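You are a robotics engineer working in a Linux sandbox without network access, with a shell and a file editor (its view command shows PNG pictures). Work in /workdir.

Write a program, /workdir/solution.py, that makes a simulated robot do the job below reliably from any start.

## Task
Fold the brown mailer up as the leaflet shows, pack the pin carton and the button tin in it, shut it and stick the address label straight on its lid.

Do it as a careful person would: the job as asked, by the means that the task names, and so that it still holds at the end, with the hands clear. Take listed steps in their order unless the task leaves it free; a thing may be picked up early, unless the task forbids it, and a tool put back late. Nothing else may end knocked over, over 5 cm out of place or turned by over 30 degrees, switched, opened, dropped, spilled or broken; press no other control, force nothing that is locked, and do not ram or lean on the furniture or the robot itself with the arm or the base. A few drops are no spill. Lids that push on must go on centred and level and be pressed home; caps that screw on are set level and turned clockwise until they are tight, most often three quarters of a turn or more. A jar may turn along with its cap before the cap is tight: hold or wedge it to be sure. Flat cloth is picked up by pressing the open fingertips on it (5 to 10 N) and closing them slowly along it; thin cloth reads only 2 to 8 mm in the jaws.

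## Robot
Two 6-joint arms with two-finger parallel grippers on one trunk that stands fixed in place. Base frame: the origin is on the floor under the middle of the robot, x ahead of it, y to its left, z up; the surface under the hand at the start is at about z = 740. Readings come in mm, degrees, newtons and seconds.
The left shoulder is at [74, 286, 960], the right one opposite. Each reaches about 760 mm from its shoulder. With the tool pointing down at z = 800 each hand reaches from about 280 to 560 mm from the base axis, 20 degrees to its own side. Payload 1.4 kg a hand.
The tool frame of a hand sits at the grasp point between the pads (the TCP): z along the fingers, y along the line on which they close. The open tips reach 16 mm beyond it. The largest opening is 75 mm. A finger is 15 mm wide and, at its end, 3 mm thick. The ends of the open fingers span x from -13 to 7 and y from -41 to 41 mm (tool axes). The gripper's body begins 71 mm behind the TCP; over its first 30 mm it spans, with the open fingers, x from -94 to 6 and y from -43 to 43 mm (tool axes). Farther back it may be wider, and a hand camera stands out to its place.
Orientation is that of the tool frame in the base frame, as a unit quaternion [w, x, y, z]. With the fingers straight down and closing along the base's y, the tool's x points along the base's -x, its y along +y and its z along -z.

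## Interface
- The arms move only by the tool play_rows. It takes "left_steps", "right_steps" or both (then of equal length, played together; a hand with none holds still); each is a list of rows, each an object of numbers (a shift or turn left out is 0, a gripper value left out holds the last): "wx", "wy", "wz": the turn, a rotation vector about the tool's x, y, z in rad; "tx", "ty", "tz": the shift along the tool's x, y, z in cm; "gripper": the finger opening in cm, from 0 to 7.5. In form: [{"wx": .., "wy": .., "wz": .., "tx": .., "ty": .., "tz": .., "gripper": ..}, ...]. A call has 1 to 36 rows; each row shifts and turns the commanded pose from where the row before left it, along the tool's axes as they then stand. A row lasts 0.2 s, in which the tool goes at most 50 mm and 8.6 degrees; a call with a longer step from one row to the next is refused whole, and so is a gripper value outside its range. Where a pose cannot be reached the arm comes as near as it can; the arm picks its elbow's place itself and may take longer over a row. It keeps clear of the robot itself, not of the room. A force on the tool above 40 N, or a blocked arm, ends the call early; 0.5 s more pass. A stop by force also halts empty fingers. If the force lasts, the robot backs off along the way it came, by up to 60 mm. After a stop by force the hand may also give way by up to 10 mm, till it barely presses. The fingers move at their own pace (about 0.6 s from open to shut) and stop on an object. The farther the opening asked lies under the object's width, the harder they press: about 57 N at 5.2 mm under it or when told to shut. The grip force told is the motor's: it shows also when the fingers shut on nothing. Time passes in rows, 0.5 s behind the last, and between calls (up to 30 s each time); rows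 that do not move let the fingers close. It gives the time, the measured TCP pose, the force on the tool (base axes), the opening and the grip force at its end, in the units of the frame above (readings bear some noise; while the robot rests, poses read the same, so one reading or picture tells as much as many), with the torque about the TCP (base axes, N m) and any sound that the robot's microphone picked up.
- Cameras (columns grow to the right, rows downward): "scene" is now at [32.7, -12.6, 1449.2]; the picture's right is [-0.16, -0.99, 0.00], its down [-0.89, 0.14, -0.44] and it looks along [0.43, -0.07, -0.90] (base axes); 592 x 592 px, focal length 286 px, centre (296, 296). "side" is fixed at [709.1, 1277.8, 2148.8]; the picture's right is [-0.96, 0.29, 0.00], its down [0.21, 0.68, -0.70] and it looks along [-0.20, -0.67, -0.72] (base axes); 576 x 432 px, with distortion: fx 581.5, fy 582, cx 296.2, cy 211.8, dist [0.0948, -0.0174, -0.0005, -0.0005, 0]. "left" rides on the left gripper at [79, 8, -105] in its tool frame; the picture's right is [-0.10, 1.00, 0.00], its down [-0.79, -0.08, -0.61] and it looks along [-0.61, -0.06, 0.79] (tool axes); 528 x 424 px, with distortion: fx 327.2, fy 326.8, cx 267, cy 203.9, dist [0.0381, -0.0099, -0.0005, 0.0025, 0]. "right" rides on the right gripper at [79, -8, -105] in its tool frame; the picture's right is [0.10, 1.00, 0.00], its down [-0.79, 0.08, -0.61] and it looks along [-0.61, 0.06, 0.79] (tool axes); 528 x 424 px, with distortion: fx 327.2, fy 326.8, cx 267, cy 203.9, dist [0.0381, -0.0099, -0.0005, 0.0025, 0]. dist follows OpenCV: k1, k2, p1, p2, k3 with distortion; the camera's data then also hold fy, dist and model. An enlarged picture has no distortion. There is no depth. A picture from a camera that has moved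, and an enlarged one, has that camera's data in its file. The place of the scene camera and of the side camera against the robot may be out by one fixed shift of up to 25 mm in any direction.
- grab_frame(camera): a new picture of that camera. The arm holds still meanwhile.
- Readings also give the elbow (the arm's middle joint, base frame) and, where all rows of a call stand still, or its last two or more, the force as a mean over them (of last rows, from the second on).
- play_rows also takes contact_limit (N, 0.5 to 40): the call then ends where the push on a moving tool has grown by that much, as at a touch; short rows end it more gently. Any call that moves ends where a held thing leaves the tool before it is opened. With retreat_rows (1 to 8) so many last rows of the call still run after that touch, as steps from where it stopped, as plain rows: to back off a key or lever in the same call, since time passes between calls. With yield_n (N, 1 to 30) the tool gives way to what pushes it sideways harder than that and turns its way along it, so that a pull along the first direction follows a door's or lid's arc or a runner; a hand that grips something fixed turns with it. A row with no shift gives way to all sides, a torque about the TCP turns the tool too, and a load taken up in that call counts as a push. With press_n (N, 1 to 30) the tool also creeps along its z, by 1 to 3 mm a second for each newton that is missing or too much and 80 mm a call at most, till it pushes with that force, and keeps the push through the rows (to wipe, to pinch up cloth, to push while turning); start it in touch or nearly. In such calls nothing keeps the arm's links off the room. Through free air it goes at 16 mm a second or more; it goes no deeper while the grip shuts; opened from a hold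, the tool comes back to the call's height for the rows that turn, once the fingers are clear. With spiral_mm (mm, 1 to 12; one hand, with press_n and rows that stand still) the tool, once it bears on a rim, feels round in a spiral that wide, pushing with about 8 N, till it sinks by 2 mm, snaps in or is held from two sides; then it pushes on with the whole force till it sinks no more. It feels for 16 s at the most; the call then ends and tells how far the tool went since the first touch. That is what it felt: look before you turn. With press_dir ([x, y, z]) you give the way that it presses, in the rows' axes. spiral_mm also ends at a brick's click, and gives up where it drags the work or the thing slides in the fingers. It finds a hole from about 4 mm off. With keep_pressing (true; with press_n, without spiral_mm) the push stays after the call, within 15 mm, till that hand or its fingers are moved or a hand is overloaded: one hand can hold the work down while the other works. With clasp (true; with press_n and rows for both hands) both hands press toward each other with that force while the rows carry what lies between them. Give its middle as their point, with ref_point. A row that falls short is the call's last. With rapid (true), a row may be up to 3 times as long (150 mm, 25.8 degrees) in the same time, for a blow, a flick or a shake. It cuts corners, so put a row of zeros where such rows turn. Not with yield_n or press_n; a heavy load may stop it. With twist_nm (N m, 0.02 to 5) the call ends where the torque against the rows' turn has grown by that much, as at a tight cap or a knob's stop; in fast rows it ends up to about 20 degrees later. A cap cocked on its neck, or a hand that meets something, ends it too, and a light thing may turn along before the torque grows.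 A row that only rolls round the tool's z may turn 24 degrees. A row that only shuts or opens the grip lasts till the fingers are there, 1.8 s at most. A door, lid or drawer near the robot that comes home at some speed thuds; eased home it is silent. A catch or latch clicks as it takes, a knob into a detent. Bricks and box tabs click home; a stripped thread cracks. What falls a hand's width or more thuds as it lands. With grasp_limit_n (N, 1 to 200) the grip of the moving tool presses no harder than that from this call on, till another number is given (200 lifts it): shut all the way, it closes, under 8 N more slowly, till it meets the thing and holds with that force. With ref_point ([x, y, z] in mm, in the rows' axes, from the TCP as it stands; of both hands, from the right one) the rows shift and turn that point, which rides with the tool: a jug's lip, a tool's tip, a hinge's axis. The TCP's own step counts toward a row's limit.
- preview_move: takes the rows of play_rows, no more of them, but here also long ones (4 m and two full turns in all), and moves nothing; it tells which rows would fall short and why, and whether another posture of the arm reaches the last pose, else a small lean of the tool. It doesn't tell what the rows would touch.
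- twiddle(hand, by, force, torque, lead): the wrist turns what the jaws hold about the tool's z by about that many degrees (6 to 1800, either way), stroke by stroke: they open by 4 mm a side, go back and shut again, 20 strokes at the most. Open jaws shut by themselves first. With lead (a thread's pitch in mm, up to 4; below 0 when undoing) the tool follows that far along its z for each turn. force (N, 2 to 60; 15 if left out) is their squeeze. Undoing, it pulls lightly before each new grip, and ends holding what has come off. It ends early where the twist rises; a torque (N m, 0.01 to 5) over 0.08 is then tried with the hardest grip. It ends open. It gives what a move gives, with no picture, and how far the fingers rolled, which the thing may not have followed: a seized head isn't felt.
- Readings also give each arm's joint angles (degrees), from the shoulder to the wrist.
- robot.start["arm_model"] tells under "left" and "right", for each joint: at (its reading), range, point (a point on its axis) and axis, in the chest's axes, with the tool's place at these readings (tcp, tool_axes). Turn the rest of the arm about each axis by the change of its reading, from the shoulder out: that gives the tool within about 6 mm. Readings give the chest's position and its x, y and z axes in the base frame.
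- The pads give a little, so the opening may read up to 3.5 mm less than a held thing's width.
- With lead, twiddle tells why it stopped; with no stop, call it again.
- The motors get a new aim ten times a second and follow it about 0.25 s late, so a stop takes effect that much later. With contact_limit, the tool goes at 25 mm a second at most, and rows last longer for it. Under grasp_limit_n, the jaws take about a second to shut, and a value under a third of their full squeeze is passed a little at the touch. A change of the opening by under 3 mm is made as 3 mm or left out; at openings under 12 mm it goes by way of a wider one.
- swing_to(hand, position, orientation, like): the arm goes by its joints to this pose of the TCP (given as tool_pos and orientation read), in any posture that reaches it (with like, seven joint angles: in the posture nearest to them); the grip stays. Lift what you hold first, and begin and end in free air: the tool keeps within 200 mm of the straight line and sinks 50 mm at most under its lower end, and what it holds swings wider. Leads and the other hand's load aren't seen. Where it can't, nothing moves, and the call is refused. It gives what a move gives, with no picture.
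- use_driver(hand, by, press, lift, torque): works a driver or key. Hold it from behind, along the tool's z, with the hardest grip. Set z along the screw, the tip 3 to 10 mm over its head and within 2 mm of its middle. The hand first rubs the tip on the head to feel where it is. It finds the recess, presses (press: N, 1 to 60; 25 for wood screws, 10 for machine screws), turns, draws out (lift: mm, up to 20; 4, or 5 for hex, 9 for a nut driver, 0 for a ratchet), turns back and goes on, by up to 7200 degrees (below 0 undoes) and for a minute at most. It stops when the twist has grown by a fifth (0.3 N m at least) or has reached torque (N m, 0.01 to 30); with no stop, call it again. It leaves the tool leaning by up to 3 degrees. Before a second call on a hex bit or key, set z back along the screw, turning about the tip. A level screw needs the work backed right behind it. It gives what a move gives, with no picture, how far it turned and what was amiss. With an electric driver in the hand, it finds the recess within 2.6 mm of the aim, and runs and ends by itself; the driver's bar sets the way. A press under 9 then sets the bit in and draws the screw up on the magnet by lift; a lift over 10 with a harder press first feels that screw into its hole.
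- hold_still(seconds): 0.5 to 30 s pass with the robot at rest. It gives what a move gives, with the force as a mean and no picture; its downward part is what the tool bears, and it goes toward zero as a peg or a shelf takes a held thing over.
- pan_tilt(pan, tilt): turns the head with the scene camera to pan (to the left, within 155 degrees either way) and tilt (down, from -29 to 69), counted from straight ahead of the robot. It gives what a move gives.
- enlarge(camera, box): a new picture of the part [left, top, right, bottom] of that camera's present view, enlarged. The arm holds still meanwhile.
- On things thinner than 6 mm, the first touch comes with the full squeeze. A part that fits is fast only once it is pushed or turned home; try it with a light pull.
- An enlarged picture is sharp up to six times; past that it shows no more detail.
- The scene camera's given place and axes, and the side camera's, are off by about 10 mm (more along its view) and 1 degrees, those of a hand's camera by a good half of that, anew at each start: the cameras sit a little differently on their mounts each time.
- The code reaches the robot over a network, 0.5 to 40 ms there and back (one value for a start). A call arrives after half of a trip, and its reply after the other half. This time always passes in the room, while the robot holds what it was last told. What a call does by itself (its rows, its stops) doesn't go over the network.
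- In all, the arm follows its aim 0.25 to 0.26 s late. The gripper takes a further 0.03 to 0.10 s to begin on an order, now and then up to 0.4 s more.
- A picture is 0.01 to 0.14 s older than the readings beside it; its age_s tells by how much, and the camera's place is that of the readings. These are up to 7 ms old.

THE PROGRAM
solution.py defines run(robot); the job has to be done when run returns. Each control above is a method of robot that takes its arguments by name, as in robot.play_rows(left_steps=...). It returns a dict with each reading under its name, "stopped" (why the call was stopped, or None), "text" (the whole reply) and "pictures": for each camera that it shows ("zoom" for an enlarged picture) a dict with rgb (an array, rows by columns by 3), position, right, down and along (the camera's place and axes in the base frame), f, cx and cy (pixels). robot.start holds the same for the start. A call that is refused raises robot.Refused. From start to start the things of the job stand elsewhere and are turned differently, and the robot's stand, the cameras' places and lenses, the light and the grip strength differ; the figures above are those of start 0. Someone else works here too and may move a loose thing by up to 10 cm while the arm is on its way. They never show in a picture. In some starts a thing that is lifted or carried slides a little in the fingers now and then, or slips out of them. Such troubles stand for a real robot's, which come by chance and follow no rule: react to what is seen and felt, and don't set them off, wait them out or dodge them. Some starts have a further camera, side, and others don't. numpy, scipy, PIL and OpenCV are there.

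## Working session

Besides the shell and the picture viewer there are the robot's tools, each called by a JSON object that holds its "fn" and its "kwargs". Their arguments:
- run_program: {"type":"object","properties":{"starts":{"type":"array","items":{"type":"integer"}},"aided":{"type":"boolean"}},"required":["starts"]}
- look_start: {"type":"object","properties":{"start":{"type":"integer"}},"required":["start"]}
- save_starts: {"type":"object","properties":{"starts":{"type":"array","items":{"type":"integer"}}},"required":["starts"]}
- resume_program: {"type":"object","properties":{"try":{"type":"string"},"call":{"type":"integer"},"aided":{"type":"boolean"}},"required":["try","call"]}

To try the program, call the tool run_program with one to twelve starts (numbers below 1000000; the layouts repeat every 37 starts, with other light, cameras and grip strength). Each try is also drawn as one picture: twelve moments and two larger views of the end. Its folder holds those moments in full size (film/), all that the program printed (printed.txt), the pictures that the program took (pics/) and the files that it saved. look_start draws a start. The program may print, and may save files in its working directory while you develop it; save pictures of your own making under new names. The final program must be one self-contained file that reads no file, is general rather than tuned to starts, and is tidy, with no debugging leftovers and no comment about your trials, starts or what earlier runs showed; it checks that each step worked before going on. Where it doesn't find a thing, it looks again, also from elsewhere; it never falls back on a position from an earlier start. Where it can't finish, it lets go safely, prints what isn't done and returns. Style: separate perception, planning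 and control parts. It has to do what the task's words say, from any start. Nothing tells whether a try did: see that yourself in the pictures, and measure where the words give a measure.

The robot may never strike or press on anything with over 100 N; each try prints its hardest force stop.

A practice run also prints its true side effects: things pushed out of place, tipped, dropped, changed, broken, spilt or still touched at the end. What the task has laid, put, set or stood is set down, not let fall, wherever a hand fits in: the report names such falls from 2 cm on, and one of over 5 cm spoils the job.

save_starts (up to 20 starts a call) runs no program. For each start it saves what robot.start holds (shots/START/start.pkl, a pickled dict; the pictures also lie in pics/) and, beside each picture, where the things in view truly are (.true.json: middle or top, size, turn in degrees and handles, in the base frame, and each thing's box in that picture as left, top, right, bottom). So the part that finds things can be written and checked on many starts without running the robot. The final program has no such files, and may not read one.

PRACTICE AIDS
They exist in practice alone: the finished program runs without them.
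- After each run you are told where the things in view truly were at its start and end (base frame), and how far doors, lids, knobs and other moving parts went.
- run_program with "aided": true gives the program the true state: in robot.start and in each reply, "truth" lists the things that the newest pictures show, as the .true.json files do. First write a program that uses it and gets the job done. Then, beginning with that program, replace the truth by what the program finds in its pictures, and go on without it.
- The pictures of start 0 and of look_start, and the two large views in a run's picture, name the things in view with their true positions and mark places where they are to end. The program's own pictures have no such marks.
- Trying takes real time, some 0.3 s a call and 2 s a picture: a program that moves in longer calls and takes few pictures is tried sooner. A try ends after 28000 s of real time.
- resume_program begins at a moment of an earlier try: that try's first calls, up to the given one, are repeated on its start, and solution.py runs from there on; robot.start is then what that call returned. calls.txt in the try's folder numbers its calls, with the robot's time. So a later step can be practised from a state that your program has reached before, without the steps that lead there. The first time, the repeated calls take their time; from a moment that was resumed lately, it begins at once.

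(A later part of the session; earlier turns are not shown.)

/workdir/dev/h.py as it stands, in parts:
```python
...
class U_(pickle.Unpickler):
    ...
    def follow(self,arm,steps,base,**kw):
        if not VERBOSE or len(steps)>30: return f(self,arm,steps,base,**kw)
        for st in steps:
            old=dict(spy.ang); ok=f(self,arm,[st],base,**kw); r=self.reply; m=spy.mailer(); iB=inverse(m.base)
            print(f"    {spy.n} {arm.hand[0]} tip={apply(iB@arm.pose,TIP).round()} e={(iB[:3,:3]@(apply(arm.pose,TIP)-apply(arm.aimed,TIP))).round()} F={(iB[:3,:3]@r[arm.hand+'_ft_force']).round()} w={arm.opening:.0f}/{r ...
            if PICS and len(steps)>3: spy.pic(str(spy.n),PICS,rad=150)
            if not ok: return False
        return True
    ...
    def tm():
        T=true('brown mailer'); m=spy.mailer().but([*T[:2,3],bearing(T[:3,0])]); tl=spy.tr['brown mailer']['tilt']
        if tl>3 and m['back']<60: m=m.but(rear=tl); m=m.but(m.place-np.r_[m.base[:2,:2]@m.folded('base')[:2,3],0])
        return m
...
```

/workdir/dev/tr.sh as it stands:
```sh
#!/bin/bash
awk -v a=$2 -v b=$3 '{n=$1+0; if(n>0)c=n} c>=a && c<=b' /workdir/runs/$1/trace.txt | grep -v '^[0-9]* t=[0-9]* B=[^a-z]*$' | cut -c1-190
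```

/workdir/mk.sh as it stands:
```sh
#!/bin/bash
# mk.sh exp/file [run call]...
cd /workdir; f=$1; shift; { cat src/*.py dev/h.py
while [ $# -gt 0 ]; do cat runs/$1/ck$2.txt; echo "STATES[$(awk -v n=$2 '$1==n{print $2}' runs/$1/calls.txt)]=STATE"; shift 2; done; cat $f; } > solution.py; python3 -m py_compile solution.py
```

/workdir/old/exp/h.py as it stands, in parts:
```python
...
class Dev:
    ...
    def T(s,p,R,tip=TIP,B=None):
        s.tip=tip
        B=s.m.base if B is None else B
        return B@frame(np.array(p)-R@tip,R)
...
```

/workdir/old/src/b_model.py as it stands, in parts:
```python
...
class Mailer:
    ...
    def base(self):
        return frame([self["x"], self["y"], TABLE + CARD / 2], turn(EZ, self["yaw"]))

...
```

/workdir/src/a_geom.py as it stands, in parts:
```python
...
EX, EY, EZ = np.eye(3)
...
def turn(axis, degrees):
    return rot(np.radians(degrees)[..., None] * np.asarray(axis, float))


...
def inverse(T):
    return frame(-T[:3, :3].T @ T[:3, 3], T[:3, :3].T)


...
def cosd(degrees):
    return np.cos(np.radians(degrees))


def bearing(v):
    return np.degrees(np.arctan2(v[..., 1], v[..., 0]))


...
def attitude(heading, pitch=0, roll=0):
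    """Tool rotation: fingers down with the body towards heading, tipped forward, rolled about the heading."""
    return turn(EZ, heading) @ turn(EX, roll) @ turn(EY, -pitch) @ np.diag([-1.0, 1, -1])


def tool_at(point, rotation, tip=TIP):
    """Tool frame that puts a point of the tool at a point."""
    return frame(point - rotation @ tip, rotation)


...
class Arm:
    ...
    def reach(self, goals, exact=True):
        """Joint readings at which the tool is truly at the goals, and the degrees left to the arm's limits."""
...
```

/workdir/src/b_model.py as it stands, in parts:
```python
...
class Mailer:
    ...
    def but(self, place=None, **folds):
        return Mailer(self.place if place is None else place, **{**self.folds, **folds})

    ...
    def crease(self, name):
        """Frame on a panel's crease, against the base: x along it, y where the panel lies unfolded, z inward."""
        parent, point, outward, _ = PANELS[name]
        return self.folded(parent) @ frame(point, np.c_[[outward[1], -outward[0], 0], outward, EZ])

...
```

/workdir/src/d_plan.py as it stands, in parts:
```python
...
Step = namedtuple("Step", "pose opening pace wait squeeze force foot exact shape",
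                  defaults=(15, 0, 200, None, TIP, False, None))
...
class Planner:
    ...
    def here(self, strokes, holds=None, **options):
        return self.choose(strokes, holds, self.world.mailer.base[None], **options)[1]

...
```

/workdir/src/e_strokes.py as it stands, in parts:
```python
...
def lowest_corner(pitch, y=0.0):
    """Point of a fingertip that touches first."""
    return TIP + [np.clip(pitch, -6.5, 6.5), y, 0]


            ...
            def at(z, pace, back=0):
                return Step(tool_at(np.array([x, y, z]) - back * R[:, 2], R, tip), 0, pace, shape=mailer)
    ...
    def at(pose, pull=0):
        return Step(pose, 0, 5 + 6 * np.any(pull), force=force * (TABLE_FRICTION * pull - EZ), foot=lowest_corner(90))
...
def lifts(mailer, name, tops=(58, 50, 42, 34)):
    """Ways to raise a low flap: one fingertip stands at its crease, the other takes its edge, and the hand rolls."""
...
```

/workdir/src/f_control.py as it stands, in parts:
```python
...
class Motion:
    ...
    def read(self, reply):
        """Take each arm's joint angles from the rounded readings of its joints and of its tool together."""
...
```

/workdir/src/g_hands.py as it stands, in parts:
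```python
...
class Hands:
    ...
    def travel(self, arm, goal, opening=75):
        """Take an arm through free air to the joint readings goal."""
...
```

```bash
cd /workdir && cat dev/h.py; cat src/f_control.py | sed -n 1,125p
```

```text
# ---- dev harness
import pickle,time,re,base64,zlib,io
np.set_printoptions(suppress=True,linewidth=200,precision=1,legacy="1.25")
NM={'front wall':'front','back wall':'back','lid':'lid','tuck flap':'tuck'}
for a,b in (('left','L'),('right','R')):
    NM.update({a+' outer wall':'outer'+b,a+' wall top':'top'+b,a+' inner wall':'inner'+b,a+' back ear':'back_ear'+b,a+' front ear':'front_ear'+b,a+' lid wing':'wing'+b})
def sh(f): return ' '.join(f"{k.replace('front_ear','fe').replace('back_ear','be').replace('outer','o').replace('inner','i').replace('top','t').replace('wing','w')}={v:.0f}" for k,v in f.items() if abs(v)>1.5)
T0=time.time(); CAP=5400
class Spy:
    def __init__(s,r): s.r=r; s.start=r.start; s.n=0; s.zooms=0; s.tr={}; s.ang={}; s.note(r.start); s.ims=[]; s.cams={}; s.t=0
    def note(s,r):
        s.seen={}; s.t=r.get('time_s',getattr(s,'t',0))
        for t in r.get('truth',[]):
            s.tr[t['name']]=t
            if t['name'][13:] in NM: s.seen[NM[t['name'][13:]]]=t['now']
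        s.ang.update(s.seen)
    def __getattr__(s,k):
        def f(**kw):
            if time.time()-T0>CAP: raise TimeoutError('cap')
            s.n+=1; s.zooms+=k=="enlarge"; r=getattr(s.r,k)(**kw); s.note(r)
            if k=='play_rows':
                ex=[l for l in r['text'].split('\n') if l and not re.match(r'(left_|right_|time_s|chest|head|left joints|right joints|truth|stops so far)',l)]
                if ex: say('   !',s.n,str(ex)[:130])
            return r
        return f
    def mailer(s):
        b=s.tr['brown mailer']; return Mailer([*b['centre'][:2],b['yaw']],**s.ang)
    def pic(s,tag,cams=('scene','side'),c=None,rad=200):
        c=apply(JOBS[0].mailer.base,[0,20,50]) if c is None else c
        for cam in cams:
            if cam in HANDS: im=s.grab_frame(camera=cam)['pictures'][cam]['rgb']
            else:
                if cam not in s.cams:
                    try: s.cams[cam]=s.grab_frame(camera=cam)['pictures'][cam]
                    except Exception: s.cams[cam]=None
                p=s.cams[cam]
                if p is None: continue
                d=c-p['position'];z=d@p['along'];u=d@p['right']/z*p['f']+p['cx'];v=d@p['down']/z*p['f']+p['cy'];w=rad/z*p['f']
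                im=s.enlarge(camera=cam,box=[int(u-w),int(v-w*.75),int(u+w),int(v+w*.75)])['pictures']['zoom']['rgb']
            im=cv2.cvtColor(im,cv2.COLOR_RGB2BGR);h=im.shape[0];k=min(h,int(im.shape[1]*.75));im=cv2.resize(im[(h-k)//2:(h+k)//2],(400,300),interpolation=cv2.INTER_AREA)
            cv2.putText(im,tag,(3,14),0,.5,(0,255,255),1);s.ims.append(im)
    def done(s):
        if s.ims:
            n=min(4,len(s.ims))
            ims=s.ims+[0*s.ims[0]]*(-len(s.ims)%n);cv2.imwrite('m.png',np.vstack([np.hstack(ims[i:i+n]) for i in range(0,len(ims),n)]))
class P_(pickle.Pickler):
    def persistent_id(s,o):
        if isinstance(o,Spy): return 'spy'
        if isinstance(o,type) and globals().get(o.__name__) is o and o.__module__==__name__: return o.__name__
class U_(pickle.Unpickler):
    def persistent_load(s,k): return s.spy if k=='spy' else globals()[k]
SUM=[]; QLOG=[]
QUIET=False
def say(*a): QUIET or print(*a); print(*a,file=TR,flush=True); SUM.append(' '.join(map(str,a)))
STATE=None; VERBOSE=False; PICS=None
def stepwise(mo,spy):
    f=Motion.follow
    def follow(self,arm,steps,base,**kw):
        if not VERBOSE or len(steps)>30: return f(self,arm,steps,base,**kw)
        for st in steps:
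            old=dict(spy.ang); ok=f(self,arm,[st],base,**kw); r=self.reply; m=spy.mailer(); iB=inverse(m.base)
            print(f"    {spy.n} {arm.hand[0]} tip={apply(iB@arm.pose,TIP).round()} e={(iB[:3,:3]@(apply(arm.pose,TIP)-apply(arm.aimed,TIP))).round()} F={(iB[:3,:3]@r[arm.hand+'_ft_force']).round()} w={arm.opening:.0f}/{r[arm.hand+'_finger_force']:.0f} B={apply(inverse(base),m.base[:3,3])[:2].round()},{wrap(m.place[2]-bearing(base[:3,0])):.0f},{spy.tr['brown mailer']['tilt']}",sh({k:v for k,v in spy.seen.items() if abs(v-old.get(k,0))>1}))
            if PICS and len(steps)>3: spy.pic(str(spy.n),PICS,rad=150)
            if not ok: return False
        return True
    Motion.follow=follow
_rd=Motion.read; TR=open('trace.txt','w'); OLD={}
def _read(s,r):
    before=[a.q.copy() for a in s.arms]; op=[a.opening for a in s.arms]; _rd(s,r); spy=SPY[0]; j=JOBS[0]
    if j.mailer is None or j.world.label is None: return
    m=tm() if spy.tr else j.mailer; iB=inverse(m.base); o=f'{spy.n} t={spy.t:.0f}'
    for a,q,w in zip(s.arms,before,op):
        if abs(a.q-q).max()>.004 or abs(a.opening-w)>1:
            o+=f" {a.hand[0]} tip={apply(iB@a.pose,TIP).round()} e={(iB[:3,:3]@(apply(a.pose,TIP)-apply(a.aimed,TIP))).round()} F={(iB[:3,:3]@r[a.hand+'_ft_force']).round()} w={a.opening:.0f}"
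    if spy.tr: o+=f" B={m.place.round()},{spy.tr['brown mailer']['tilt']} "+' '.join(sh({k:99}).replace('99',f'{v:.0f}') for k,v in spy.seen.items() if abs(v-OLD.get(k,0))>1.5); OLD.update({k:v for k,v in spy.seen.items() if abs(v-OLD.get(k,0))>1.5})
    lb=spy.tr.get('address label')
    if lb and OLD.get('lb',lb['centre']+[lb['yaw']])!=lb['centre']+[lb['yaw']]: T=iB@true('address label'); o+=f" LB={T[:3,3].round()},{bearing(T[:3,0]):.0f},{lb['tilt']}"
    if lb: OLD['lb']=lb['centre']+[lb['yaw']]
    print(re.sub(r'\.(?=[ \]])','',re.sub(' +',' ',o)).replace('[ ','['),r['stopped'] or '',file=TR,flush=True)
Motion.read=_read
VLOG=[]; LOOKS=[]; SPY=[]; JOBS=[]
_vi=View.__init__
def _vinit(s,picture,T,balls=(),balance=None):
    s.k=len(VLOG); cv2.imwrite(f'v{s.k}.jpg',picture['rgb'][...,::-1],[cv2.IMWRITE_JPEG_QUALITY,96,cv2.IMWRITE_JPEG_SAMPLING_FACTOR,cv2.IMWRITE_JPEG_SAMPLING_FACTOR_444])
    VLOG.append(dict(k=s.k,n=SPY[0].n,p={k:v for k,v in picture.items() if k!='rgb'},T=T,balls=balls,balance=balance)); _vi(s,picture,T,balls,balance)
View.__init__=_vinit
def dump(): pickle.dump(dict(views=VLOG,looks=LOOKS,fits=FITS),open('log.pkl','wb'))
def save(s):
    spy=SPY[0]; b=io.BytesIO(); r=s.motion.reply; s.motion.reply={k:v for k,v in r.items() if k!='pictures'}
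    P_(b).dump((s.__dict__,spy.n,spy.tr,spy.ang)); open(f'ck{spy.n}.txt','w').write('STATE='+repr(base64.b64encode(zlib.compress(b.getvalue())))+'\n')
_sl=Job.slide
def _slide(s,r): say('  slide to',r[-1].round()); _sl(s,r)
Job.slide=_slide
_pf=Hands.perform
def perform(s,plan,*a,**k):
    T=plan.stroke.poses[0]; print(file=TR,end='\n',*(f"  do {plan.arm.hand[0]} z={T[:3,2].round(1)} at={T[:3,3].round()} n={len(plan.stroke.steps)}",'hold '+str(plan.hold.poses[2][:3,3].round()) if plan.hold else ''))
    return _pf(s,plan,*a,**k)
Hands.perform=perform
TRUST=True
def hook(j):
    spy=SPY[0]; look=Lookout.look; cal=Lookout.calibrate; fi=Lookout.find_item; fl=Lookout.find_label
    def true(n):
        t=spy.tr[n]; return j.D@level_frame([*t['centre'][:2],t['yaw']],t['centre'][2])
    def tm():
        T=true('brown mailer'); m=spy.mailer().but([*T[:2,3],bearing(T[:3,0])]); tl=spy.tr['brown mailer']['tilt']
        if tl>3 and m['back']<60: m=m.but(rear=tl); m=m.but(m.place-np.r_[m.base[:2,:2]@m.folded('base')[:2,3],0])
        return m
    j_=dict(last=None)
    def calibrate_(s):
        cal(s)
        if spy.tr: j.D=j.mailer.base@inverse(spy.mailer().base); say('cal',j.mailer.place,spy.mailer().place,round(spy.t))
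        save(j)
    def look_(s,*a,**k):
        n0=len(VLOG); pred=j.mailer; del QLOG[:]
        if not TRUST: globals()['track']=lambda views,l,m:(m,1)
        look(s,*a,**k); est=j.mailer; t=tm() if spy.tr else est; last=getattr(j,'last',pred)
        LOOKS.append(dict(views=list(range(n0,len(VLOG))),n=spy.n,things={k:(v.T,v.outline,v.thickness) for k,v in j.world.things.items()},tilt=spy.tr['brown mailer']['tilt'] if spy.tr else 0,**{k:(m.place,m.folds) for k,m in dict(pred=pred,est=est,true=t,last=last).items()}))
        if not TRUST: j.world.mailer=t
        j.last=j.mailer
        err=sh({k:est[k]-t[k] for k in t.folds if abs(est[k]-t[k])>(7 if 'ear' in k else 4)})+(' P'+str(est.place-t.place) if norm((est.place-t.place)[:2])>2.5 or abs(wrap(est.place[2]-t.place[2]))>1 else '')
        say(f"#{spy.n} t={spy.t:.0f}",t.place.round() if gap(t.base,last.base)[0]>3 else '',sh({k:v+1e-3*0 for k,v in t.folds.items() if abs(v-last[k])>2.5}),'TILT' if LOOKS[-1]['tilt']>3 else '','ERR '+err if TRUST and err else '',QLOG if len(QLOG)>1 or QLOG[0]<.8 else ''); save(j); dump()
    def cmp(n,T):
        if n in spy.tr: d=inverse(true(n))@T; say('   ',n,'err',d[:2,3],round(wrap(bearing(d[:3,0]),180),1),'at',true(n)[:3,3].round())
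    def fi_(s,n,*a,**k): fi(s,n,*a,**k); cmp(n,j.world.things[n].T)
    def fl_(s): fl(s); cmp('address label',j.world.label)
    Lookout.look,Lookout.calibrate,Lookout.find_item,Lookout.find_label=look_,calibrate_,fi_,fl_
    globals().update(true=true,tm=tm)
STATES={}; run0=run
def tell(*a): print(*a,file=TR,flush=True)
_tk=track
def track(*a): m,q=_tk(*a); QLOG.append(round(q,2)); return m,q
_dp=displaced
def displaced(v,m):
    r=_dp(v,m); t=tm() if SPY[0].tr else r
    if r is not m or t.offset(m)>6: say('   glance',v[0].k,'moved',round(r.offset(m)),'true',round(t.offset(m)),'left',round(t.offset(r)))
    return r
_ft=fit_thing; FITS=[]
def fit_thing(v,n,T,s):
    R,q=_ft(v,n,T,s); d=inverse(T)@R; k='address label' if n=='label' else n; e=''
    FITS.append(dict(views=[x.k for x in v],Ts=[x.T for x in v],name=n,T=T,s=s,true=true(k) if k in SPY[0].tr else None))
    if k in SPY[0].tr: E=inverse(true(k))@R; e=f"err {E[:3,3]} {wrap(bearing(E[:3,0]),180):.1f} tilt {SPY[0].tr[k]['tilt']}"
    say('   fit',n,v[0].k,'d',d[:3,3],np.degrees(rotvec(d)),f'q={q:.2f}',e); return R,q
_ti=Trouble.__init__
def _tinit(s,*a): Exception.__init__(s,*a); print('TROUBLE',SPY[0].n,*a); tell('TROUBLE',*a)
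Trouble.__init__=_tinit
def whole(job,spy,first=0,last=99):
    st=dict(list(job.steps().items())[first:last]); J=Job
    class Fake:
        def __getattr__(s,k): globals()['Job']=J; return getattr(job,k)
        def steps(s): globals()['Job']=J; return st
    globals()['Job']=lambda r:Fake(); run0(spy.r)
    if spy.tr: m=spy.mailer(); iB=inverse(tm().base); print('END',sh(m.folds),*[f"{n[-6:]} {(iB@true(n))[:3,3].round()} {bearing((iB@true(n))[:3,0]):.0f}" for n in ('address label',*ITEMS)])
def run(robot):
    global STATE; t=robot.start['time_s']; STATE=STATES[min(STATES,key=lambda k:abs(k-t))] if t>1 else None
    spy=Spy(robot); SPY.append(spy); job=Job.__new__(Job) if STATE else Job(spy); hook(job); JOBS.append(job); t0=time.time(); stepwise(None,spy)
    if STATE:
        u=U_(io.BytesIO(zlib.decompress(base64.b64decode(STATE)))); u.spy=spy
        d,spy.n,tr,ang=u.load(); job.__dict__.update(d); spy.tr={**tr,**spy.tr}; spy.ang={**ang,**spy.ang}
    try: main(job,spy)
    except Exception:
        import traceback; print(traceback.format_exc()[-400:] if 'Trouble' not in traceback.format_exc()[-100:] else traceback.format_exc()[-80:])
    dump(); spy.done(); print('real',round(time.time()-t0),'cpu',round(time.process_time()))


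# =========================================================================== control: moving the arms

def eased(lengths):
    """Where, counted in steps of these lengths, a move is after each row if it starts, slows down and ends softly."""
    paces = np.maximum(lengths, 3)
    for i in reversed(range(len(paces) - 1)):
        paces[i] = min(paces[i], paces[i + 1] + 5)
    times = np.r_[0, np.cumsum(np.maximum(lengths / paces, 1))]
    speeds = np.r_[0.2, 0.55, np.ones(int(np.ceil(times[-1])) - 1), 0.6, 0.28, 0.08]
    return np.interp(np.cumsum(speeds) / speeds.sum(), times / times[-1], range(len(times)))


class Motion:
    """Plays joint paths as rows, allowing for the joints' friction, and keeps the arms' state up to date."""

    DRAG = np.radians([0.05, 0.18, 0.15, 0.48, 0.52, 0.5])

    def __init__(self, robot):
        self.robot = robot
        self.arms = [Arm(robot.start, hand) for hand in HANDS]
        self.command = {hand: tool_frame(robot.start, hand) for hand in HANDS}
        self.asked = {arm.hand: arm.opening for arm in self.arms}
        self.lead = {hand: np.zeros(6) for hand in HANDS}
        self.reply = robot.start
        self.clicks = 0  # calls in which the microphone has picked up a click

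    def read(self, reply):
        """Take each arm's joint angles from the rounded readings of its joints and of its tool together."""
        self.reply = reply
        self.clicks += bool(re.search("heard:.*click", reply["text"]))
        for arm in self.arms:
            rough, told = np.radians(reply[arm.hand + "_joint angles"])[JOINTS], tool_frame(reply, arm.hand)
            T, points, axes = linkage(rough, arm.side)
            J = np.vstack([np.cross(axes, T[:3, 3] - points).T / 80, axes.T, np.eye(6)])
            miss = np.r_[(told[:3, 3] - T[:3, 3]) / 80, rotvec(told[:3, :3] @ T[:3, :3].T), np.zeros(6)]
            q = rough + np.linalg.lstsq(J, miss, rcond=None)[0]
            arm.way = np.clip(arm.way + (q - arm.q) / np.radians(0.2), -1, 1)
            arm.q, arm.opening = q, reply[arm.hand + "_gripper_width"]

    def rebase(self, *arms):
        """After a stop the robot's commands lie where the tools are."""
        for arm in arms:
            self.command[arm.hand], self.lead[arm.hand] = tool_frame(self.reply, arm.hand), np.zeros(6)
            self.asked[arm.hand], arm.aim = None, arm.q.copy()

    def trim(self, arm, share):
        """Put a share of a free arm's miss down to the robot's command lying elsewhere than thought."""
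        told, aimed = linkage(np.array([arm.q, arm.aim]), arm.side)[0]
        command, twist = self.command[arm.hand], rotvec(told @ inverse(aimed))
        self.command[arm.hand] = frame(command[:3, 3] + share * (told - aimed)[:3, 3],
                                       rot(share * twist / 2) @ command[:3, :3])

    def row(self, arm, q, opening):
        hand, limit = arm.hand, np.radians(0.3)
        self.lead[hand] = np.clip(self.lead[hand] + 2 * (q - arm.aim), -self.DRAG, self.DRAG)
        goal = linkage(np.clip(q + self.lead[hand], LOW + limit, HIGH - limit), arm.side)[0]
        far, angle = gap(self.command[hand], goal)
        goal = blend(self.command[hand], goal, 1 / max(1, far / 49, angle / 8.4))
        step = inverse(self.command[hand]) @ goal
        self.command[hand], arm.aim = goal, np.array(q)
        row = dict(zip(("wx", "wy", "wz", "tx", "ty", "tz"), map(float, np.r_[rotvec(step), step[:3, 3] / 10])))
        if opening is not None and opening != self.asked[hand]:
            self.asked[hand] = opening
            row["gripper"] = float(np.clip(opening / 10, 0, 7.5))
        return row

    def play(self, tracks, carrying=False, **options):
        """Play for one or both arms a track of (joint readings, opening); False if the robot stopped early.

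        Card that gives way between the fingers ends a call as a lost load does, so the tracks are then taken up again.
        """
        done, count = 0, max(map(len, tracks.values()))
        while done < count:
            size = int(np.ceil((count - done) / np.ceil((count - done) / 36)))
            rows = {arm.hand + "_steps": [self.row(arm, *row) for row in track[done:done + size]] for arm, track in tracks.items()}
            self.read(self.robot.play_rows(**rows, **options))
            text = self.reply["text"]
            if self.reply["stopped"]:
                held = {arm: [(arm.aim, None)] * 2 for arm in self.arms if arm not in tracks}
                emptied = re.search(r"row (\d+).*held thing left", text)
                self.rebase(*self.arms)
                if carrying or not (emptied and held and any(self.play(held, carrying=True) for _ in range(3))):
                    return False
                size = int(emptied[1])
            elif "now the measured" in text or "out of reach" in text:
                self.rebase(*tracks)
                return False
            done += size
        return True

    def glide(self, arm, rows, openings, wait=0, **options):
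        """Play rows of joint readings with a soft start and end; the fingers move by 4 mm or more at a time."""
        opening = arm.opening if self.asked[arm.hand] is None else self.asked[arm.hand]
        table = np.vstack([np.r_[arm.aim, opening], np.c_[rows, np.broadcast_to(openings, len(rows))]])
        poses, track, last = linkage(table[:, :6], arm.side)[0], [], table[-1, -1]
        marks = eased(gap(poses[:-1], poses[1:])[0])
        for *q, wanted in np.transpose([np.interp(marks, range(len(table)), column) for column in table.T]):
            if abs(wanted - opening) >= 4 or abs(wanted - last) < 0.01:
                opening = last if abs(wanted - last) < 4 else wanted
            track.append((q, opening))
        return self.play({arm: track + track[-1:] * round(wait / 0.2)}, **options)

    def settle(self, arm, within=0.9):
        """Correct the command of an arm until its tool is where it was sent; False if something is in its way."""
        last = np.inf
        for _ in range(3):
            far, angle = gap(arm.aimed, arm.pose)
            if far < within and angle < 0.8:
                break
            if far > max(5, 0.7 * last):
                return False
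            last = far
            self.trim(arm, 0.9)
            self.lead[arm.hand] = np.clip(self.lead[arm.hand] + (arm.aim - arm.q) / 2, -self.DRAG, self.DRAG)
            self.play({arm: [(arm.aim, None)] * 2})
        return True

    def loaded(self, arm, step, base):
        """The pose to aim at for the tool to stay at a step's pose and to exert its force there."""
        pose = base @ step.pose
        if step.force is None:
            return pose
        q = arm.reach(pose)[0]
```

```bash
cd /workdir && R=$(ls -d runs/143_start50*); ls $R | grep ck | head -30 | tr '\n' ' '; dev/tr.sh $(basename $R) 128 146 | cut -c1-260
```

```text
ck113.txt ck131.txt ck151.txt ck169.txt ck190.txt ck211.txt ck232.txt ck250.txt ck269.txt ck283.txt ck289.txt ck310.txt ck329.txt ck350.txt ck371.txt ck389.txt ck407.txt ck428.txt ck447.txt ck465.txt ck74.txt ck95.txt 132 t=316 r tip=[103 83 61] e=[-0 2 3] F=[7 -4 1] w=67 B=[361 96 -106],0  
135 t=319 r tip=[103 83 5] e=[-0 1 1] F=[3 -3 2] w=67 B=[361 96 -106],0  
136 t=320 r tip=[104 82 4] e=[0 1 -1] F=[-2 1 1] w=67 B=[361 96 -106],0  
137 t=320 r tip=[103 82 4] e=[-0 0 -1] F=[-1 1 -1] w=67 B=[361 96 -106],0  
138 t=322 r tip=[103 82 1] e=[-1 1 2] F=[0 0 1] w=67 B=[361 96 -106],0  
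139 t=335 r tip=[102 78 -3] e=[6 1 15] F=[3 -0 23] w=60 B=[362 95 -106],0  
140 t=338 r tip=[103 66 9] e=[-4 18 17] F=[3 1 15] w=47 B=[363 95 -106],0  
141 t=343 r tip=[102 56 21] e=[3 15 39] F=[1 -2 18] w=46 B=[363 95 -106],0  
143 t=350 r tip=[103 64 12] e=[-3 13 14] F=[-5 1 8] w=44 B=[364 95 -105],0  
144 t=353 r tip=[104 78 22] e=[-1 6 7] F=[-3 -1 3] w=73 B=[363 95 -105],0  
145 t=361 r tip=[102 8 69] e=[-1 -3 -1] F=[0 1 -2] w=0 B=[363 95 -105],0  
146 t=366 r tip=[178 -8 296] e=[-0 -2 -1] F=[1 0 -4] w=74 B=[363 95 -105],0  
```

```bash
cd /workdir && cat > /tmp/s.py <<'E'
import glob,re
for d in sorted(glob.glob('runs/1[34]?_start*')):
    try: L=open(d+'/trace.txt').read().split('\n')
    except: continue
    out=[]
    for i,l in enumerate(L):
        m=re.match(r'\s+do (\w) z=\[(.*?)\] at=\[(.*?)\] n=18',l)
        if m:
            z=[float(x) for x in m[2].split()]; at=[float(x) for x in m[3].split()]
            seg=[]
            for k in L[i+1:]:
                seg.append(k)
                if k.startswith('#'): break
            b=[int(x) for k in seg[:-1] for x in re.findall(r'\bback=(-?\d+)',k)]
            ws=[int(x) for k in seg[:-1] for x in re.findall(r' w=(\d+)',k)]
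            B=re.findall(r'B=\[(.*?)\]',' '.join(seg))
            out.append(f"{m[1]}{at[0]:+.0f}/{z[0]:+.1f}:{max(b+[0])}"+(f"@{B[0]}" if not out or max(b+[0])>30 and out[-1].split(':')[1][0]=='0' else ''))
    if out: print(d[5:],' '.join(out[:7]))
E
python3 /tmp/s.py
```

```text
140_start32 l-102/+0.0:32@402 28 -51 l-109/+0.0:76 l-140/+0.7:154 r+191/-0.9:0
140_start35 l-102/+0.0:6@405 -6 -67 l-106/+0.0:75 r+133/-0.6:159
140_start36 l-102/+0.0:3@404 12 -57 l-104/+0.0:71 l-141/+0.7:151
140_start37 l-98/+0.2:0@382 -160 -63 l-98/+0.2:0 l-99/+0.2:29 l-107/+0.2:75 l-142/+0.7:154
140_start38 l-102/+0.0:0@398 8 -86 l-102/+0.0:0 l-102/+0.0:2 l-103/+0.0:29 r+102/+0.0:71 l-141/+0.7:154 r+189/-0.8:0
140_start40 r+102/+0.0:0@433 -2 -122 r+102/+0.0:2 r+103/+0.0:28 r+107/+0.0:73 r+141/-0.7:158 r+189/-0.8:0
140_start45 l-102/+0.0:7@365 -29 -69 l-106/+0.0:75 l-141/+0.7:155 r+195/-0.9:0
140_start53 l+106/+0.2:0@370 101 -81 l+106/+0.2:68@370 101 -81
140_start59 r+102/+0.0:0@417 50 -113 r+102/+0.0:0 r+102/+0.0:6 r+106/+0.0:74 r+141/-0.7:157 r+184/-0.8:0
140_start68 l-98/+0.2:0@474 -22 -49 l-98/+0.2:0 l-98/+0.2:0 l-102/+0.0:32@482 -19 -50 l-104/+0.2:72 l-155/+0.9:157 r+183/-0.8:0
140_start71 l-102/+0.0:5@367 -64 -109 r-103/-0.3:73 r+141/-0.7:155 r+195/-0.9:0
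143_start39 l-106/-0.2:66@410 156 -129 r+155/-0.9:156
143_start42 r-103/-0.3:6@347 -23 -109 r-103/-0.3:74 l-155/+0.9:149 r+193/-0.9:0
143_start43 r+102/+0.0:70@369 59 -109 r+133/-0.6:154 r+193/-0.9:0
143_start44 r+98/-0.2:0@462 91 -131 r+98/-0.2:0 r+98/-0.2:0 r+98/-0.2:0 r+98/-0.2:0 r+98/-0.2:0 r+98/-0.2:0
143_start46 l-106/-0.2:66@332 136 -168 r+134/-0.6:158 r+195/-0.9:0
143_start47 r+102/+0.0:6@376 -40 -123 r+106/+0.0:73 r+140/-0.7:153
143_start48 l-102/+0.0:32@392 42 -59 l-109/+0.0:77 l-117/+0.4:159
143_start49 l-102/+0.0:6@420 44 -92 l-106/+0.0:76 l-155/+0.9:158 r+189/-0.8:0
143_start50 r+102/+0.0:0@361 96 -106 r+102/+0.0:0 r+102/+0.0:0 r+102/+0.0:0 r+102/+0.0:0 r+102/+0.0:0 r+102/+0.0:0
143_start74 l-98/+0.2:4@383 -164 -66 l-100/+0.2:71 r+156/-0.9:157
143_start78 l-102/+0.0:6@366 -37 -105 r-103/-0.3:76 l-156/+0.9:159
143_start82 l-102/+0.0:0@388 6 -78 l-102/+0.0:3 l-104/+0.0:0 l-104/+0.0:0 l-100/+0.2:32@410 5 -79 l-107/+0.0:74 l-140/+0.7:154
```

```bash
cd /workdir && sed -n 125,190p src/f_control.py; grep -n "CARD =\|^TIP\|^CARD\|TABLE =" src/*.py; sed -n '/^def attitude/,/^def looking/p' src/a_geom.py
```

```text
        q = arm.reach(pose)[0]
        return arm.pose_at(q + arm.GIVE * (arm.levers(q, step.foot) @ base[:3, :3] @ step.force))

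    def follow(self, arm, steps, base):
        """Take a hand through steps that are given against base; False if the robot stopped early."""
        poses, openings = [arm.aimed], [arm.opening if self.asked[arm.hand] is None else self.asked[arm.hand]]
        for step, following in zip(steps, steps[1:] + [None]):
            if arm.reach(base @ step.pose)[1] < -3:
                raise Trouble(f"the {arm.hand} arm cannot reach")
            part = between(poses[-1], self.loaded(arm, step, base), step.pace, 6)
            poses += list(part)
            openings += list(np.linspace(openings[-1], step.opening, len(part) + 1)[1:])
            if following and following.squeeze == step.squeeze and not (step.wait or step.exact):
                continue
            if not self.glide(arm, arm.reach(np.array(poses[1:]))[0], openings[1:], step.wait, grasp_limit_n=step.squeeze):
                return False
            if step.exact and not self.settle(arm):
                return False
            poses, openings = poses[-1:], openings[-1:]
        return True

    def follow_together(self, courses, base):
        """Take both hands through their steps, keeping time with each other."""
        poses = {arm: [arm.aimed] for arm in courses}
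        for steps in zip(*courses.values()):
            goals = {arm: self.loaded(arm, step, base) for arm, step in zip(courses, steps)}
            count = max(len(between(poses[arm][-1], goal, steps[0].pace, 6)) for arm, goal in goals.items())
            for arm, goal in goals.items():
                poses[arm] += list(blend(poses[arm][-1], goal, np.arange(1, count + 1) / count))
        return self.play({arm: [(q, None) for q in arm.reach(np.array(each))[0]] for arm, each in poses.items()})


# =========================================================================== control: taking pictures

class Eyes:
    """Takes views, and keeps what has been learnt about the cameras."""

    def __init__(self, robot, arms):
        self.robot, self.arms = robot, {arm.hand: arm for arm in arms}
        pictures = robot.start["pictures"]
        self.lenses = {name: (each["f"], [each["cx"], each["cy"]], each["rgb"].shape[1::-1]) for name, each in pictures.items()}
        self.fixed = {name: camera_frame(each) for name, each in pictures.items() if name not in HANDS}
        self.balances = {}

    def view(self, camera, points=None, T=None):
        """What a camera sees, enlarged to some points if they are given; T is its frame, if that is known better."""
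        arm, (f, middle, size) = self.arms.get(camera), self.lenses[camera]
        low, high = np.zeros(2), np.array(size)
        if T is None:
            T = arm.camera_at(arm.q, arm.way) if arm else self.fixed[camera]
        if points is not None:
            local = apply(inverse(T), points)
            pixels = local[:, :2] / np.maximum(local[:, 2:], 1) * f + middle
            low = np.clip(pixels.min(0), 0, high - 60)
            high = np.clip(pixels.max(0), low + 60, high)
        picture = self.robot.enlarge(camera=camera, box=[int(each) for each in (*low, *high)])["pictures"]["zoom"]
        balls = [each.balls(each.q + each.strain(each.q), each.opening)[0] for each in self.arms.values()]
        view = View(picture, T, balls, self.balances.get(camera))
        self.balances[camera] = view.balance
        return view
src/a_geom.py:174:TIP = np.array([0, 0, 16.0])
src/b_model.py:5:TABLE = 740.0
src/b_model.py:7:CARD = 2.8
def attitude(heading, pitch=0, roll=0):
    """Tool rotation: fingers down with the body towards heading, tipped forward, rolled about the heading."""
    return turn(EZ, heading) @ turn(EX, roll) @ turn(EY, -pitch) @ np.diag([-1.0, 1, -1])


def tool_at(point, rotation, tip=TIP):
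    """Tool frame that puts a point of the tool at a point."""
    return frame(point - rotation @ tip, rotation)


def looking_at(point, rotation, distance):
```

```bash
cd /workdir && sed -n 1,75p src/b_model.py; sed -n '/^class Arm/,/def __init__/p' src/a_geom.py; sed -n '/def hand_balls/,/return/p' src/a_geom.py
```

```text
# =========================================================================== the things of the job

TABLE = 740.0
TABLE_FRICTION = 0.62
CARD = 2.8
CREASE_SPRING = 0.0115  # N mm for each degree and each mm of a crease's length
ITEM_HEIGHT = 17.0
ITEMS = {"pin carton": (90, 52), "button tin": (80, 50)}
LABEL = (60, 85)
FEEDER_HEIGHT = 75.0


def mirrored(half):
    return half + [(-x, y) for x, y in reversed(half)]


def blank_panels():
    """The flat blank, x to its right and y to its back: name -> (parent, point on the crease, outward, outline)."""
    panels = {
        "base": (None, (0, 0), (0, 1), mirrored([(93.3, -54), (93.3, 54)])),
        "front": ("base", (0, -54), (0, -1),
                  mirrored([(3, -101), (8, -104), (11, -111.6), (89.9, -111.6), (89.9, -54)])),
        "back": ("base", (0, 54), (0, 1), mirrored([(89.9, 54), (89.9, 112)])),
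        "lid": ("back", (0, 112), (0, 1), mirrored([(82.3, 112), (82.3, 216.6)])),
        "tuck": ("lid", (0, 216.6), (0, 1),
                 mirrored([(77.5, 216.6), (77.5, 247), (75.7, 256), (70.5, 263.5), (63, 267.5), (55, 268.7)])),
    }
    ear = [(89.9, 57.6), (137, 57.6), (140.3, 61), (140.3, 95), (115, 108.7), (89.9, 110.2)]
    for letter, s in (("R", 1), ("L", -1)):
        sided = {
            "outer": ("base", (93.3, 0), [(93.3, -55.6), (151.2, -55.6), (151.2, 55.6), (93.3, 55.6)]),
            "top": ("outer" + letter, (151.2, 0), [(151.2, -51.5), (158.1, -51.3), (158.1, 51.3), (151.2, 51.5)]),
            "inner": ("top" + letter, (158.1, 0), [(158.1, -51.3), (215.2, -49), (215.2, 49), (158.1, 51.3)]),
            "back_ear": ("back", (89.9, 83), ear),
            "front_ear": ("front", (89.9, -83), [(x, -y) for x, y in reversed(ear)]),
            "wing": ("lid", (82.3, 164), [(82.3, 115.5), (92, 117.1), (100, 121.1), (108, 127.3), (118, 138.6),
                                          (131.4, 158), (131.4, 193.3), (82.3, 210.6)]),
        }
        for name, (parent, (x, y), outline) in sided.items():
            panels[name + letter] = (parent, (s * x, y), (s, 0), [(s * a, b) for a, b in outline][::s])
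    return {name: (parent, np.r_[point, 0.0], np.r_[outward, 0.0], np.c_[outline, np.zeros(len(outline))])
            for name, (parent, point, outward, outline) in panels.items()}


PANELS = blank_panels()
HULLS = {name: outline[cv2.convexHull(outline[:, :2].astype(np.float32), returnPoints=False).ravel()]
         for name, (_, _, _, outline) in PANELS.items()}
BOUNDS = np.stack([np.pad(bounds(hull), ((12 - len(hull), 0), (0, 0)), "edge") for hull in HULLS.values()], 1)


def among(names):
    """For each panel, whether it is one of the names."""
    return np.array([name in names for name in PANELS])


def hanging_on(name):
    """A panel and all that turn with it."""
    return [name] + [each for child in PANELS if PANELS[child][0] == name for each in hanging_on(child)]


def crease_length(name):
    _, _, outward, outline = PANELS[name]
    return np.ptp(outline @ np.cross(outward, EZ))


def side_panels(letter):
    return [name + letter for name in ("outer", "top", "inner", "front_ear", "back_ear")]


def side_at_home(letter):
    """The folds that a side fixes once its tabs are in their slots."""
    return dict(zip(side_panels(letter), (90, 82, 98, 90, 90)), front=90, back=90)

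class Arm:
    """One arm: where its tool truly is for given joint readings, as far as that has been measured."""

    PLAY = np.radians([0.09, 0.07, 0.02, 0.03, 0.08, 0.08])
    FLEX = np.radians([0, 0.081, -0.022, 0.313, 0.176, 0])
    WRIST_PLAY = np.radians([0, 0, 0, 0.15, 0, 0])
    GAIN = np.radians([0.12, -0.28, 0.07, 0.1, -0.21, 0.03])
    GIVE = np.radians([0.19, 0.2, 0.16, 5, 5, 6.4]) / 1000  # how far each joint yields to a torque of 1 N mm
    MIDDLE = np.radians([40, 35, 75, 60, 90, 0])
    LEAN = about(1000 * EZ, EY, -0.8)
    WEIGHTS = np.triu(np.ones((6, 5)), -1) * np.array([1.47, 0.98, 0.47, 0.4, 0.7]) * 9.81e-3

    # Balls (x, y, z, radius) in the tool frame that stand for one shut finger and for the rest of the hand.
    FINGER = np.array([(x, radius, z, radius) for z, radius, back, count in
                       ((14, 2, -6, 2), (4, 3, -14, 3), (-7, 4, -23, 3), (-20, 6.5, -33, 3), (-36, 10, -45, 3),
                        (-56, 14, -58, 3)) for x in np.linspace(back, 7 - radius, count)])
    PALM = np.array([(x, y, -80, 11) for x in (-85, -58, -30, -3) for y in (-34, 0, 34)]
                    + [(-44, 0, -125, 36), (15, 0, -122, 12), (45, 0, -118, 12), (84, 0, -112, 25)], float)
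    RADII = np.r_[FINGER[:, 3].repeat(2), PALM[:, 3], 36, 42, 50, 45, 50, 50, 50, 50, 50, 45]
    TIPS, FINGERS, BEHIND_FINGERS, HAND, BEHIND_HAND, UPPER, WHOLE = np.s_[:4, :34, 34:, :50, 50:, 56:, :]
    FEW = [0, 34, 36, 43, 45, 49, 51, 52]
    PARTS = np.s_[0:34:2, 1:34:2, 34:47, 47:50, 50:52, 52:57, 56:]  # fingers, palm, camera, wrist, forearm, upper arm

    def __init__(self, start, hand):
    def hand_balls(cls, T, opening):
        finger = cls.FINGER[:, :3] + np.broadcast_to(opening, len(T))[:, None, None] / 2 * EY
        palm = np.broadcast_to(cls.PALM[:, :3], (len(T), len(cls.PALM), 3))
        fingers = np.stack([finger, finger * [1, -1, 1]], 2).reshape(len(T), -1, 3)
        return np.concatenate([fingers, palm], 1) @ T[:, :3, :3].transpose(0, 2, 1) + T[:, None, :3, 3]
```

```bash
cd /workdir && for r in 143_start39 143_start43 143_start49 143_start48; do echo $r; grep -m1 -A16 'n=18' runs/$r/trace.txt | sed -n '1p;6,14p' | cut -c1-200; done
```

```text
143_start39
  do l z=[-0.2 -0.  -1. ] at=[-106.   82.   75.] n=18 
128 t=291 l tip=[-109 73 -2] e=[1 11 16] F=[0 -1 24] w=60 B=[412 155 -130],0  
129 t=294 l tip=[-108 70 11] e=[-13 48 28] F=[1 5 13] w=50 B=[412 156 -130],0 beL=13 back=28 
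130 t=300 l tip=[-108 58 22] e=[-17 33 58] F=[-0 5 18] w=50 B=[410 157 -129],0 beL=11 back=66 
131 t=305 B=[410 157 -129],0  
132 t=308 l tip=[-107 72 15] e=[-11 35 25] F=[-1 2 10] w=51 B=[411 157 -129],0 back=32 
133 t=311 l tip=[-110 83 24] e=[-4 13 12] F=[-2 1 7] w=73 B=[408 157 -129],0 beL=6 
134 t=318 l tip=[-108 16 69] e=[1 -2 -2] F=[0 1 -3] w=0 B=[407 157 -128],0 beL=2 
135 t=324 l tip=[-92 -180 279] e=[2 -1 -0] F=[1 0 -1] w=75 B=[407 157 -128],0  
136 t=328 r tip=[183 52 296] e=[-0 1 -1] F=[-4 2 2] w=75 B=[407 157 -128],0  
143_start43
  do r z=[ 0. -0. -1.] at=[102.  82.  74.] n=18 
140 t=331 r tip=[103 73 12] e=[-2 22 20] F=[-2 2 22] w=59 B=[370 59 -109],0 beR=4 back=33 
141 t=336 r tip=[100 64 25] e=[3 17 42] F=[1 3 21] w=51 B=[368 60 -109],0 back=70 
142 t=341 B=[368 60 -109],0  
143 t=343 r tip=[102 76 15] e=[-2 19 17] F=[-2 1 11] w=52 B=[367 59 -108],1 back=36 
144 t=346 r tip=[103 85 23] e=[-1 7 8] F=[-1 -0 4] w=73 B=[367 60 -108],0 beR=1 back=33 
145 t=353 r tip=[104 16 68] e=[1 -2 -2] F=[-1 0 -3] w=0 B=[367 61 -109],0  
146 t=358 r tip=[178 10 297] e=[-1 -0 0] F=[-3 2 1] w=75 B=[367 61 -109],0  
147 t=361 l tip=[-144 -101 296] e=[-0 0 -1] F=[-1 0 -3] w=75 B=[367 61 -109],0  
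#151 t=361 [ 367.   61. -109.] back=33   
143_start49
  do l z=[ 0. -0. -1.] at=[-102.   82.   74.] n=18 
140 t=304 l tip=[-103 80 3] e=[-1 -1 -1] F=[2 8 -1] w=67 B=[420 44 -92],0  
141 t=306 B=[420 44 -92],0  
142 t=318 l tip=[-102 78 -2] e=[-12 3 18] F=[-1 -1 24] w=62 B=[421 44 -92],0  
143 t=322 l tip=[-104 69 10] e=[0 35 25] F=[1 1 19] w=46 B=[420 44 -92],0 back=6 
144 t=328 l tip=[-106 55 21] e=[7 29 53] F=[-0 -2 19] w=45 B=[420 44 -93],0  
145 t=333 B=[420 44 -93],0  
146 t=336 l tip=[-102 68 14] e=[4 29 22] F=[-2 0 9] w=46 B=[424 43 -92],0  
147 t=339 l tip=[-102 79 24] e=[3 11 11] F=[-2 -3 3] w=73 B=[423 42 -92],0  
148 t=346 l tip=[-103 12 70] e=[2 -0 0] F=[2 3 -2] w=0 B=[422 41 -92],0  
143_start48
  do l z=[ 0. -0. -1.] at=[-102.   82.   74.] n=18 
120 t=267 l tip=[-105 76 4] e=[-1 -1 -0] F=[1 1 0] w=67 B=[393 42 -60],0  
121 t=269 l tip=[-106 76 2] e=[-3 -1 3] F=[0 -1 6] w=67 B=[393 42 -60],0  
122 t=281 l tip=[-106 72 -0] e=[-14 -1 13] F=[0 4 24] w=64 B=[394 43 -60],0  
123 t=284 l tip=[-107 67 15] e=[-6 21 20] F=[-2 2 24] w=60 B=[394 43 -60],0 beL=14 back=32 
124 t=289 l tip=[-105 54 24] e=[-11 15 40] F=[-2 -0 19] w=44 B=[393 42 -60],0 beL=-1 back=11 
125 t=295 B=[393 42 -60],0  
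126 t=297 l tip=[-107 65 15] e=[-5 15 14] F=[-0 -0 10] w=45 B=[395 43 -60],0  
127 t=300 l tip=[-106 76 25] e=[-3 7 9] F=[3 1 2] w=73 B=[395 43 -60],0  
128 t=307 l tip=[-104 6 71] e=[-1 -2 1] F=[-1 -0 -2] w=0 B=[395 42 -60],0  
```

```bash
cd /workdir && cat > exp/bl.py <<'E'
QUIET=True
def main(j,spy):
    def trial(x=102,heading=180,pitch=0,r0=-2.8,share=0.7,sq=14,press=20,hand='right',y0=-6):
        m=j.mailer; C=m.crease('back'); span=57.5; inner=-cosd(heading)/2
        arm=[a for a in j.arms if a.hand==hand][0]
        def at(roll,z,opening,y=-3):
            R=turn(EX,roll)@attitude(heading,pitch)
            return C@tool_at(np.array([x,y,z]),R,lowest_corner(pitch,inner*opening))
        def rolled(roll,press,squeeze,wait=0,share=1):
            return Step(at(roll,1.4,span),span-12,6,wait,squeeze,-press*C[:3,:3]@[0,0.1,1],lowest_corner(pitch,inner*span*share))
        wide=span+9
        work=[Step(at(-2.8,60,wide,y0),wide),Step(at(-2.8,6,wide,y0),wide,20,exact=True),Step(at(-2.8,1,wide,y0),wide,3),rolled(r0,press,sq,0,share)._replace(opening=wide),rolled(r0,press,sq,.6,share)]
        if arm.reach(m.base@np.array([s.pose for s in work]))[1].min()<2: print('unreachable'); return
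        j.hands.travel(arm,arm.reach(m.base@work[0].pose)[0],wide)
        ok=j.motion.follow(arm,work[1:],m.base); o=f'{ok} w={arm.opening:.1f}'
        for st in ([rolled(0,press-2,sq),rolled(3,press-3,sq)],[rolled(10,press-3,sq)],[rolled(10,press-3,sq,3)]):
            j.motion.follow(arm,st,m.base); T=inverse(m.base)@arm.pose
            o+=f" | roll={np.degrees(np.arcsin(abs(T[2,1]))):.1f} back={spy.ang.get('back')} ear={spy.ang.get('back_earR')} w={arm.opening:.1f}"
        j.motion.follow(arm,[rolled(0,12,8),rolled(0,4,200,.6)._replace(opening=73,pose=at(0,1.4,73)),Step(at(0,25,73),73,8),Step(at(0,60,73),73,20)],m.base)
        j.world.mailer=tm().but(back=0,back_earR=0)
        return o
    p=j.planner.here(lifts(j.mailer,'back')); h=round(bearing(-p.stroke.poses[0][:3,0]))%360; print('heading',h)
    for kw in (dict(),dict(share=.3),dict(r0=-5),dict(sq=24),dict(sq=9),dict(pitch=10),dict(pitch=-10),dict(x=110),dict(press=12,share=.5,sq=10)):
        print(kw,trial(heading=h,**kw),flush=True)
E
./mk.sh exp/bl.py 143_start50 131; awk '$1==131' runs/143_start50/calls.txt
```

```text
131 310.8 s enlarge
```

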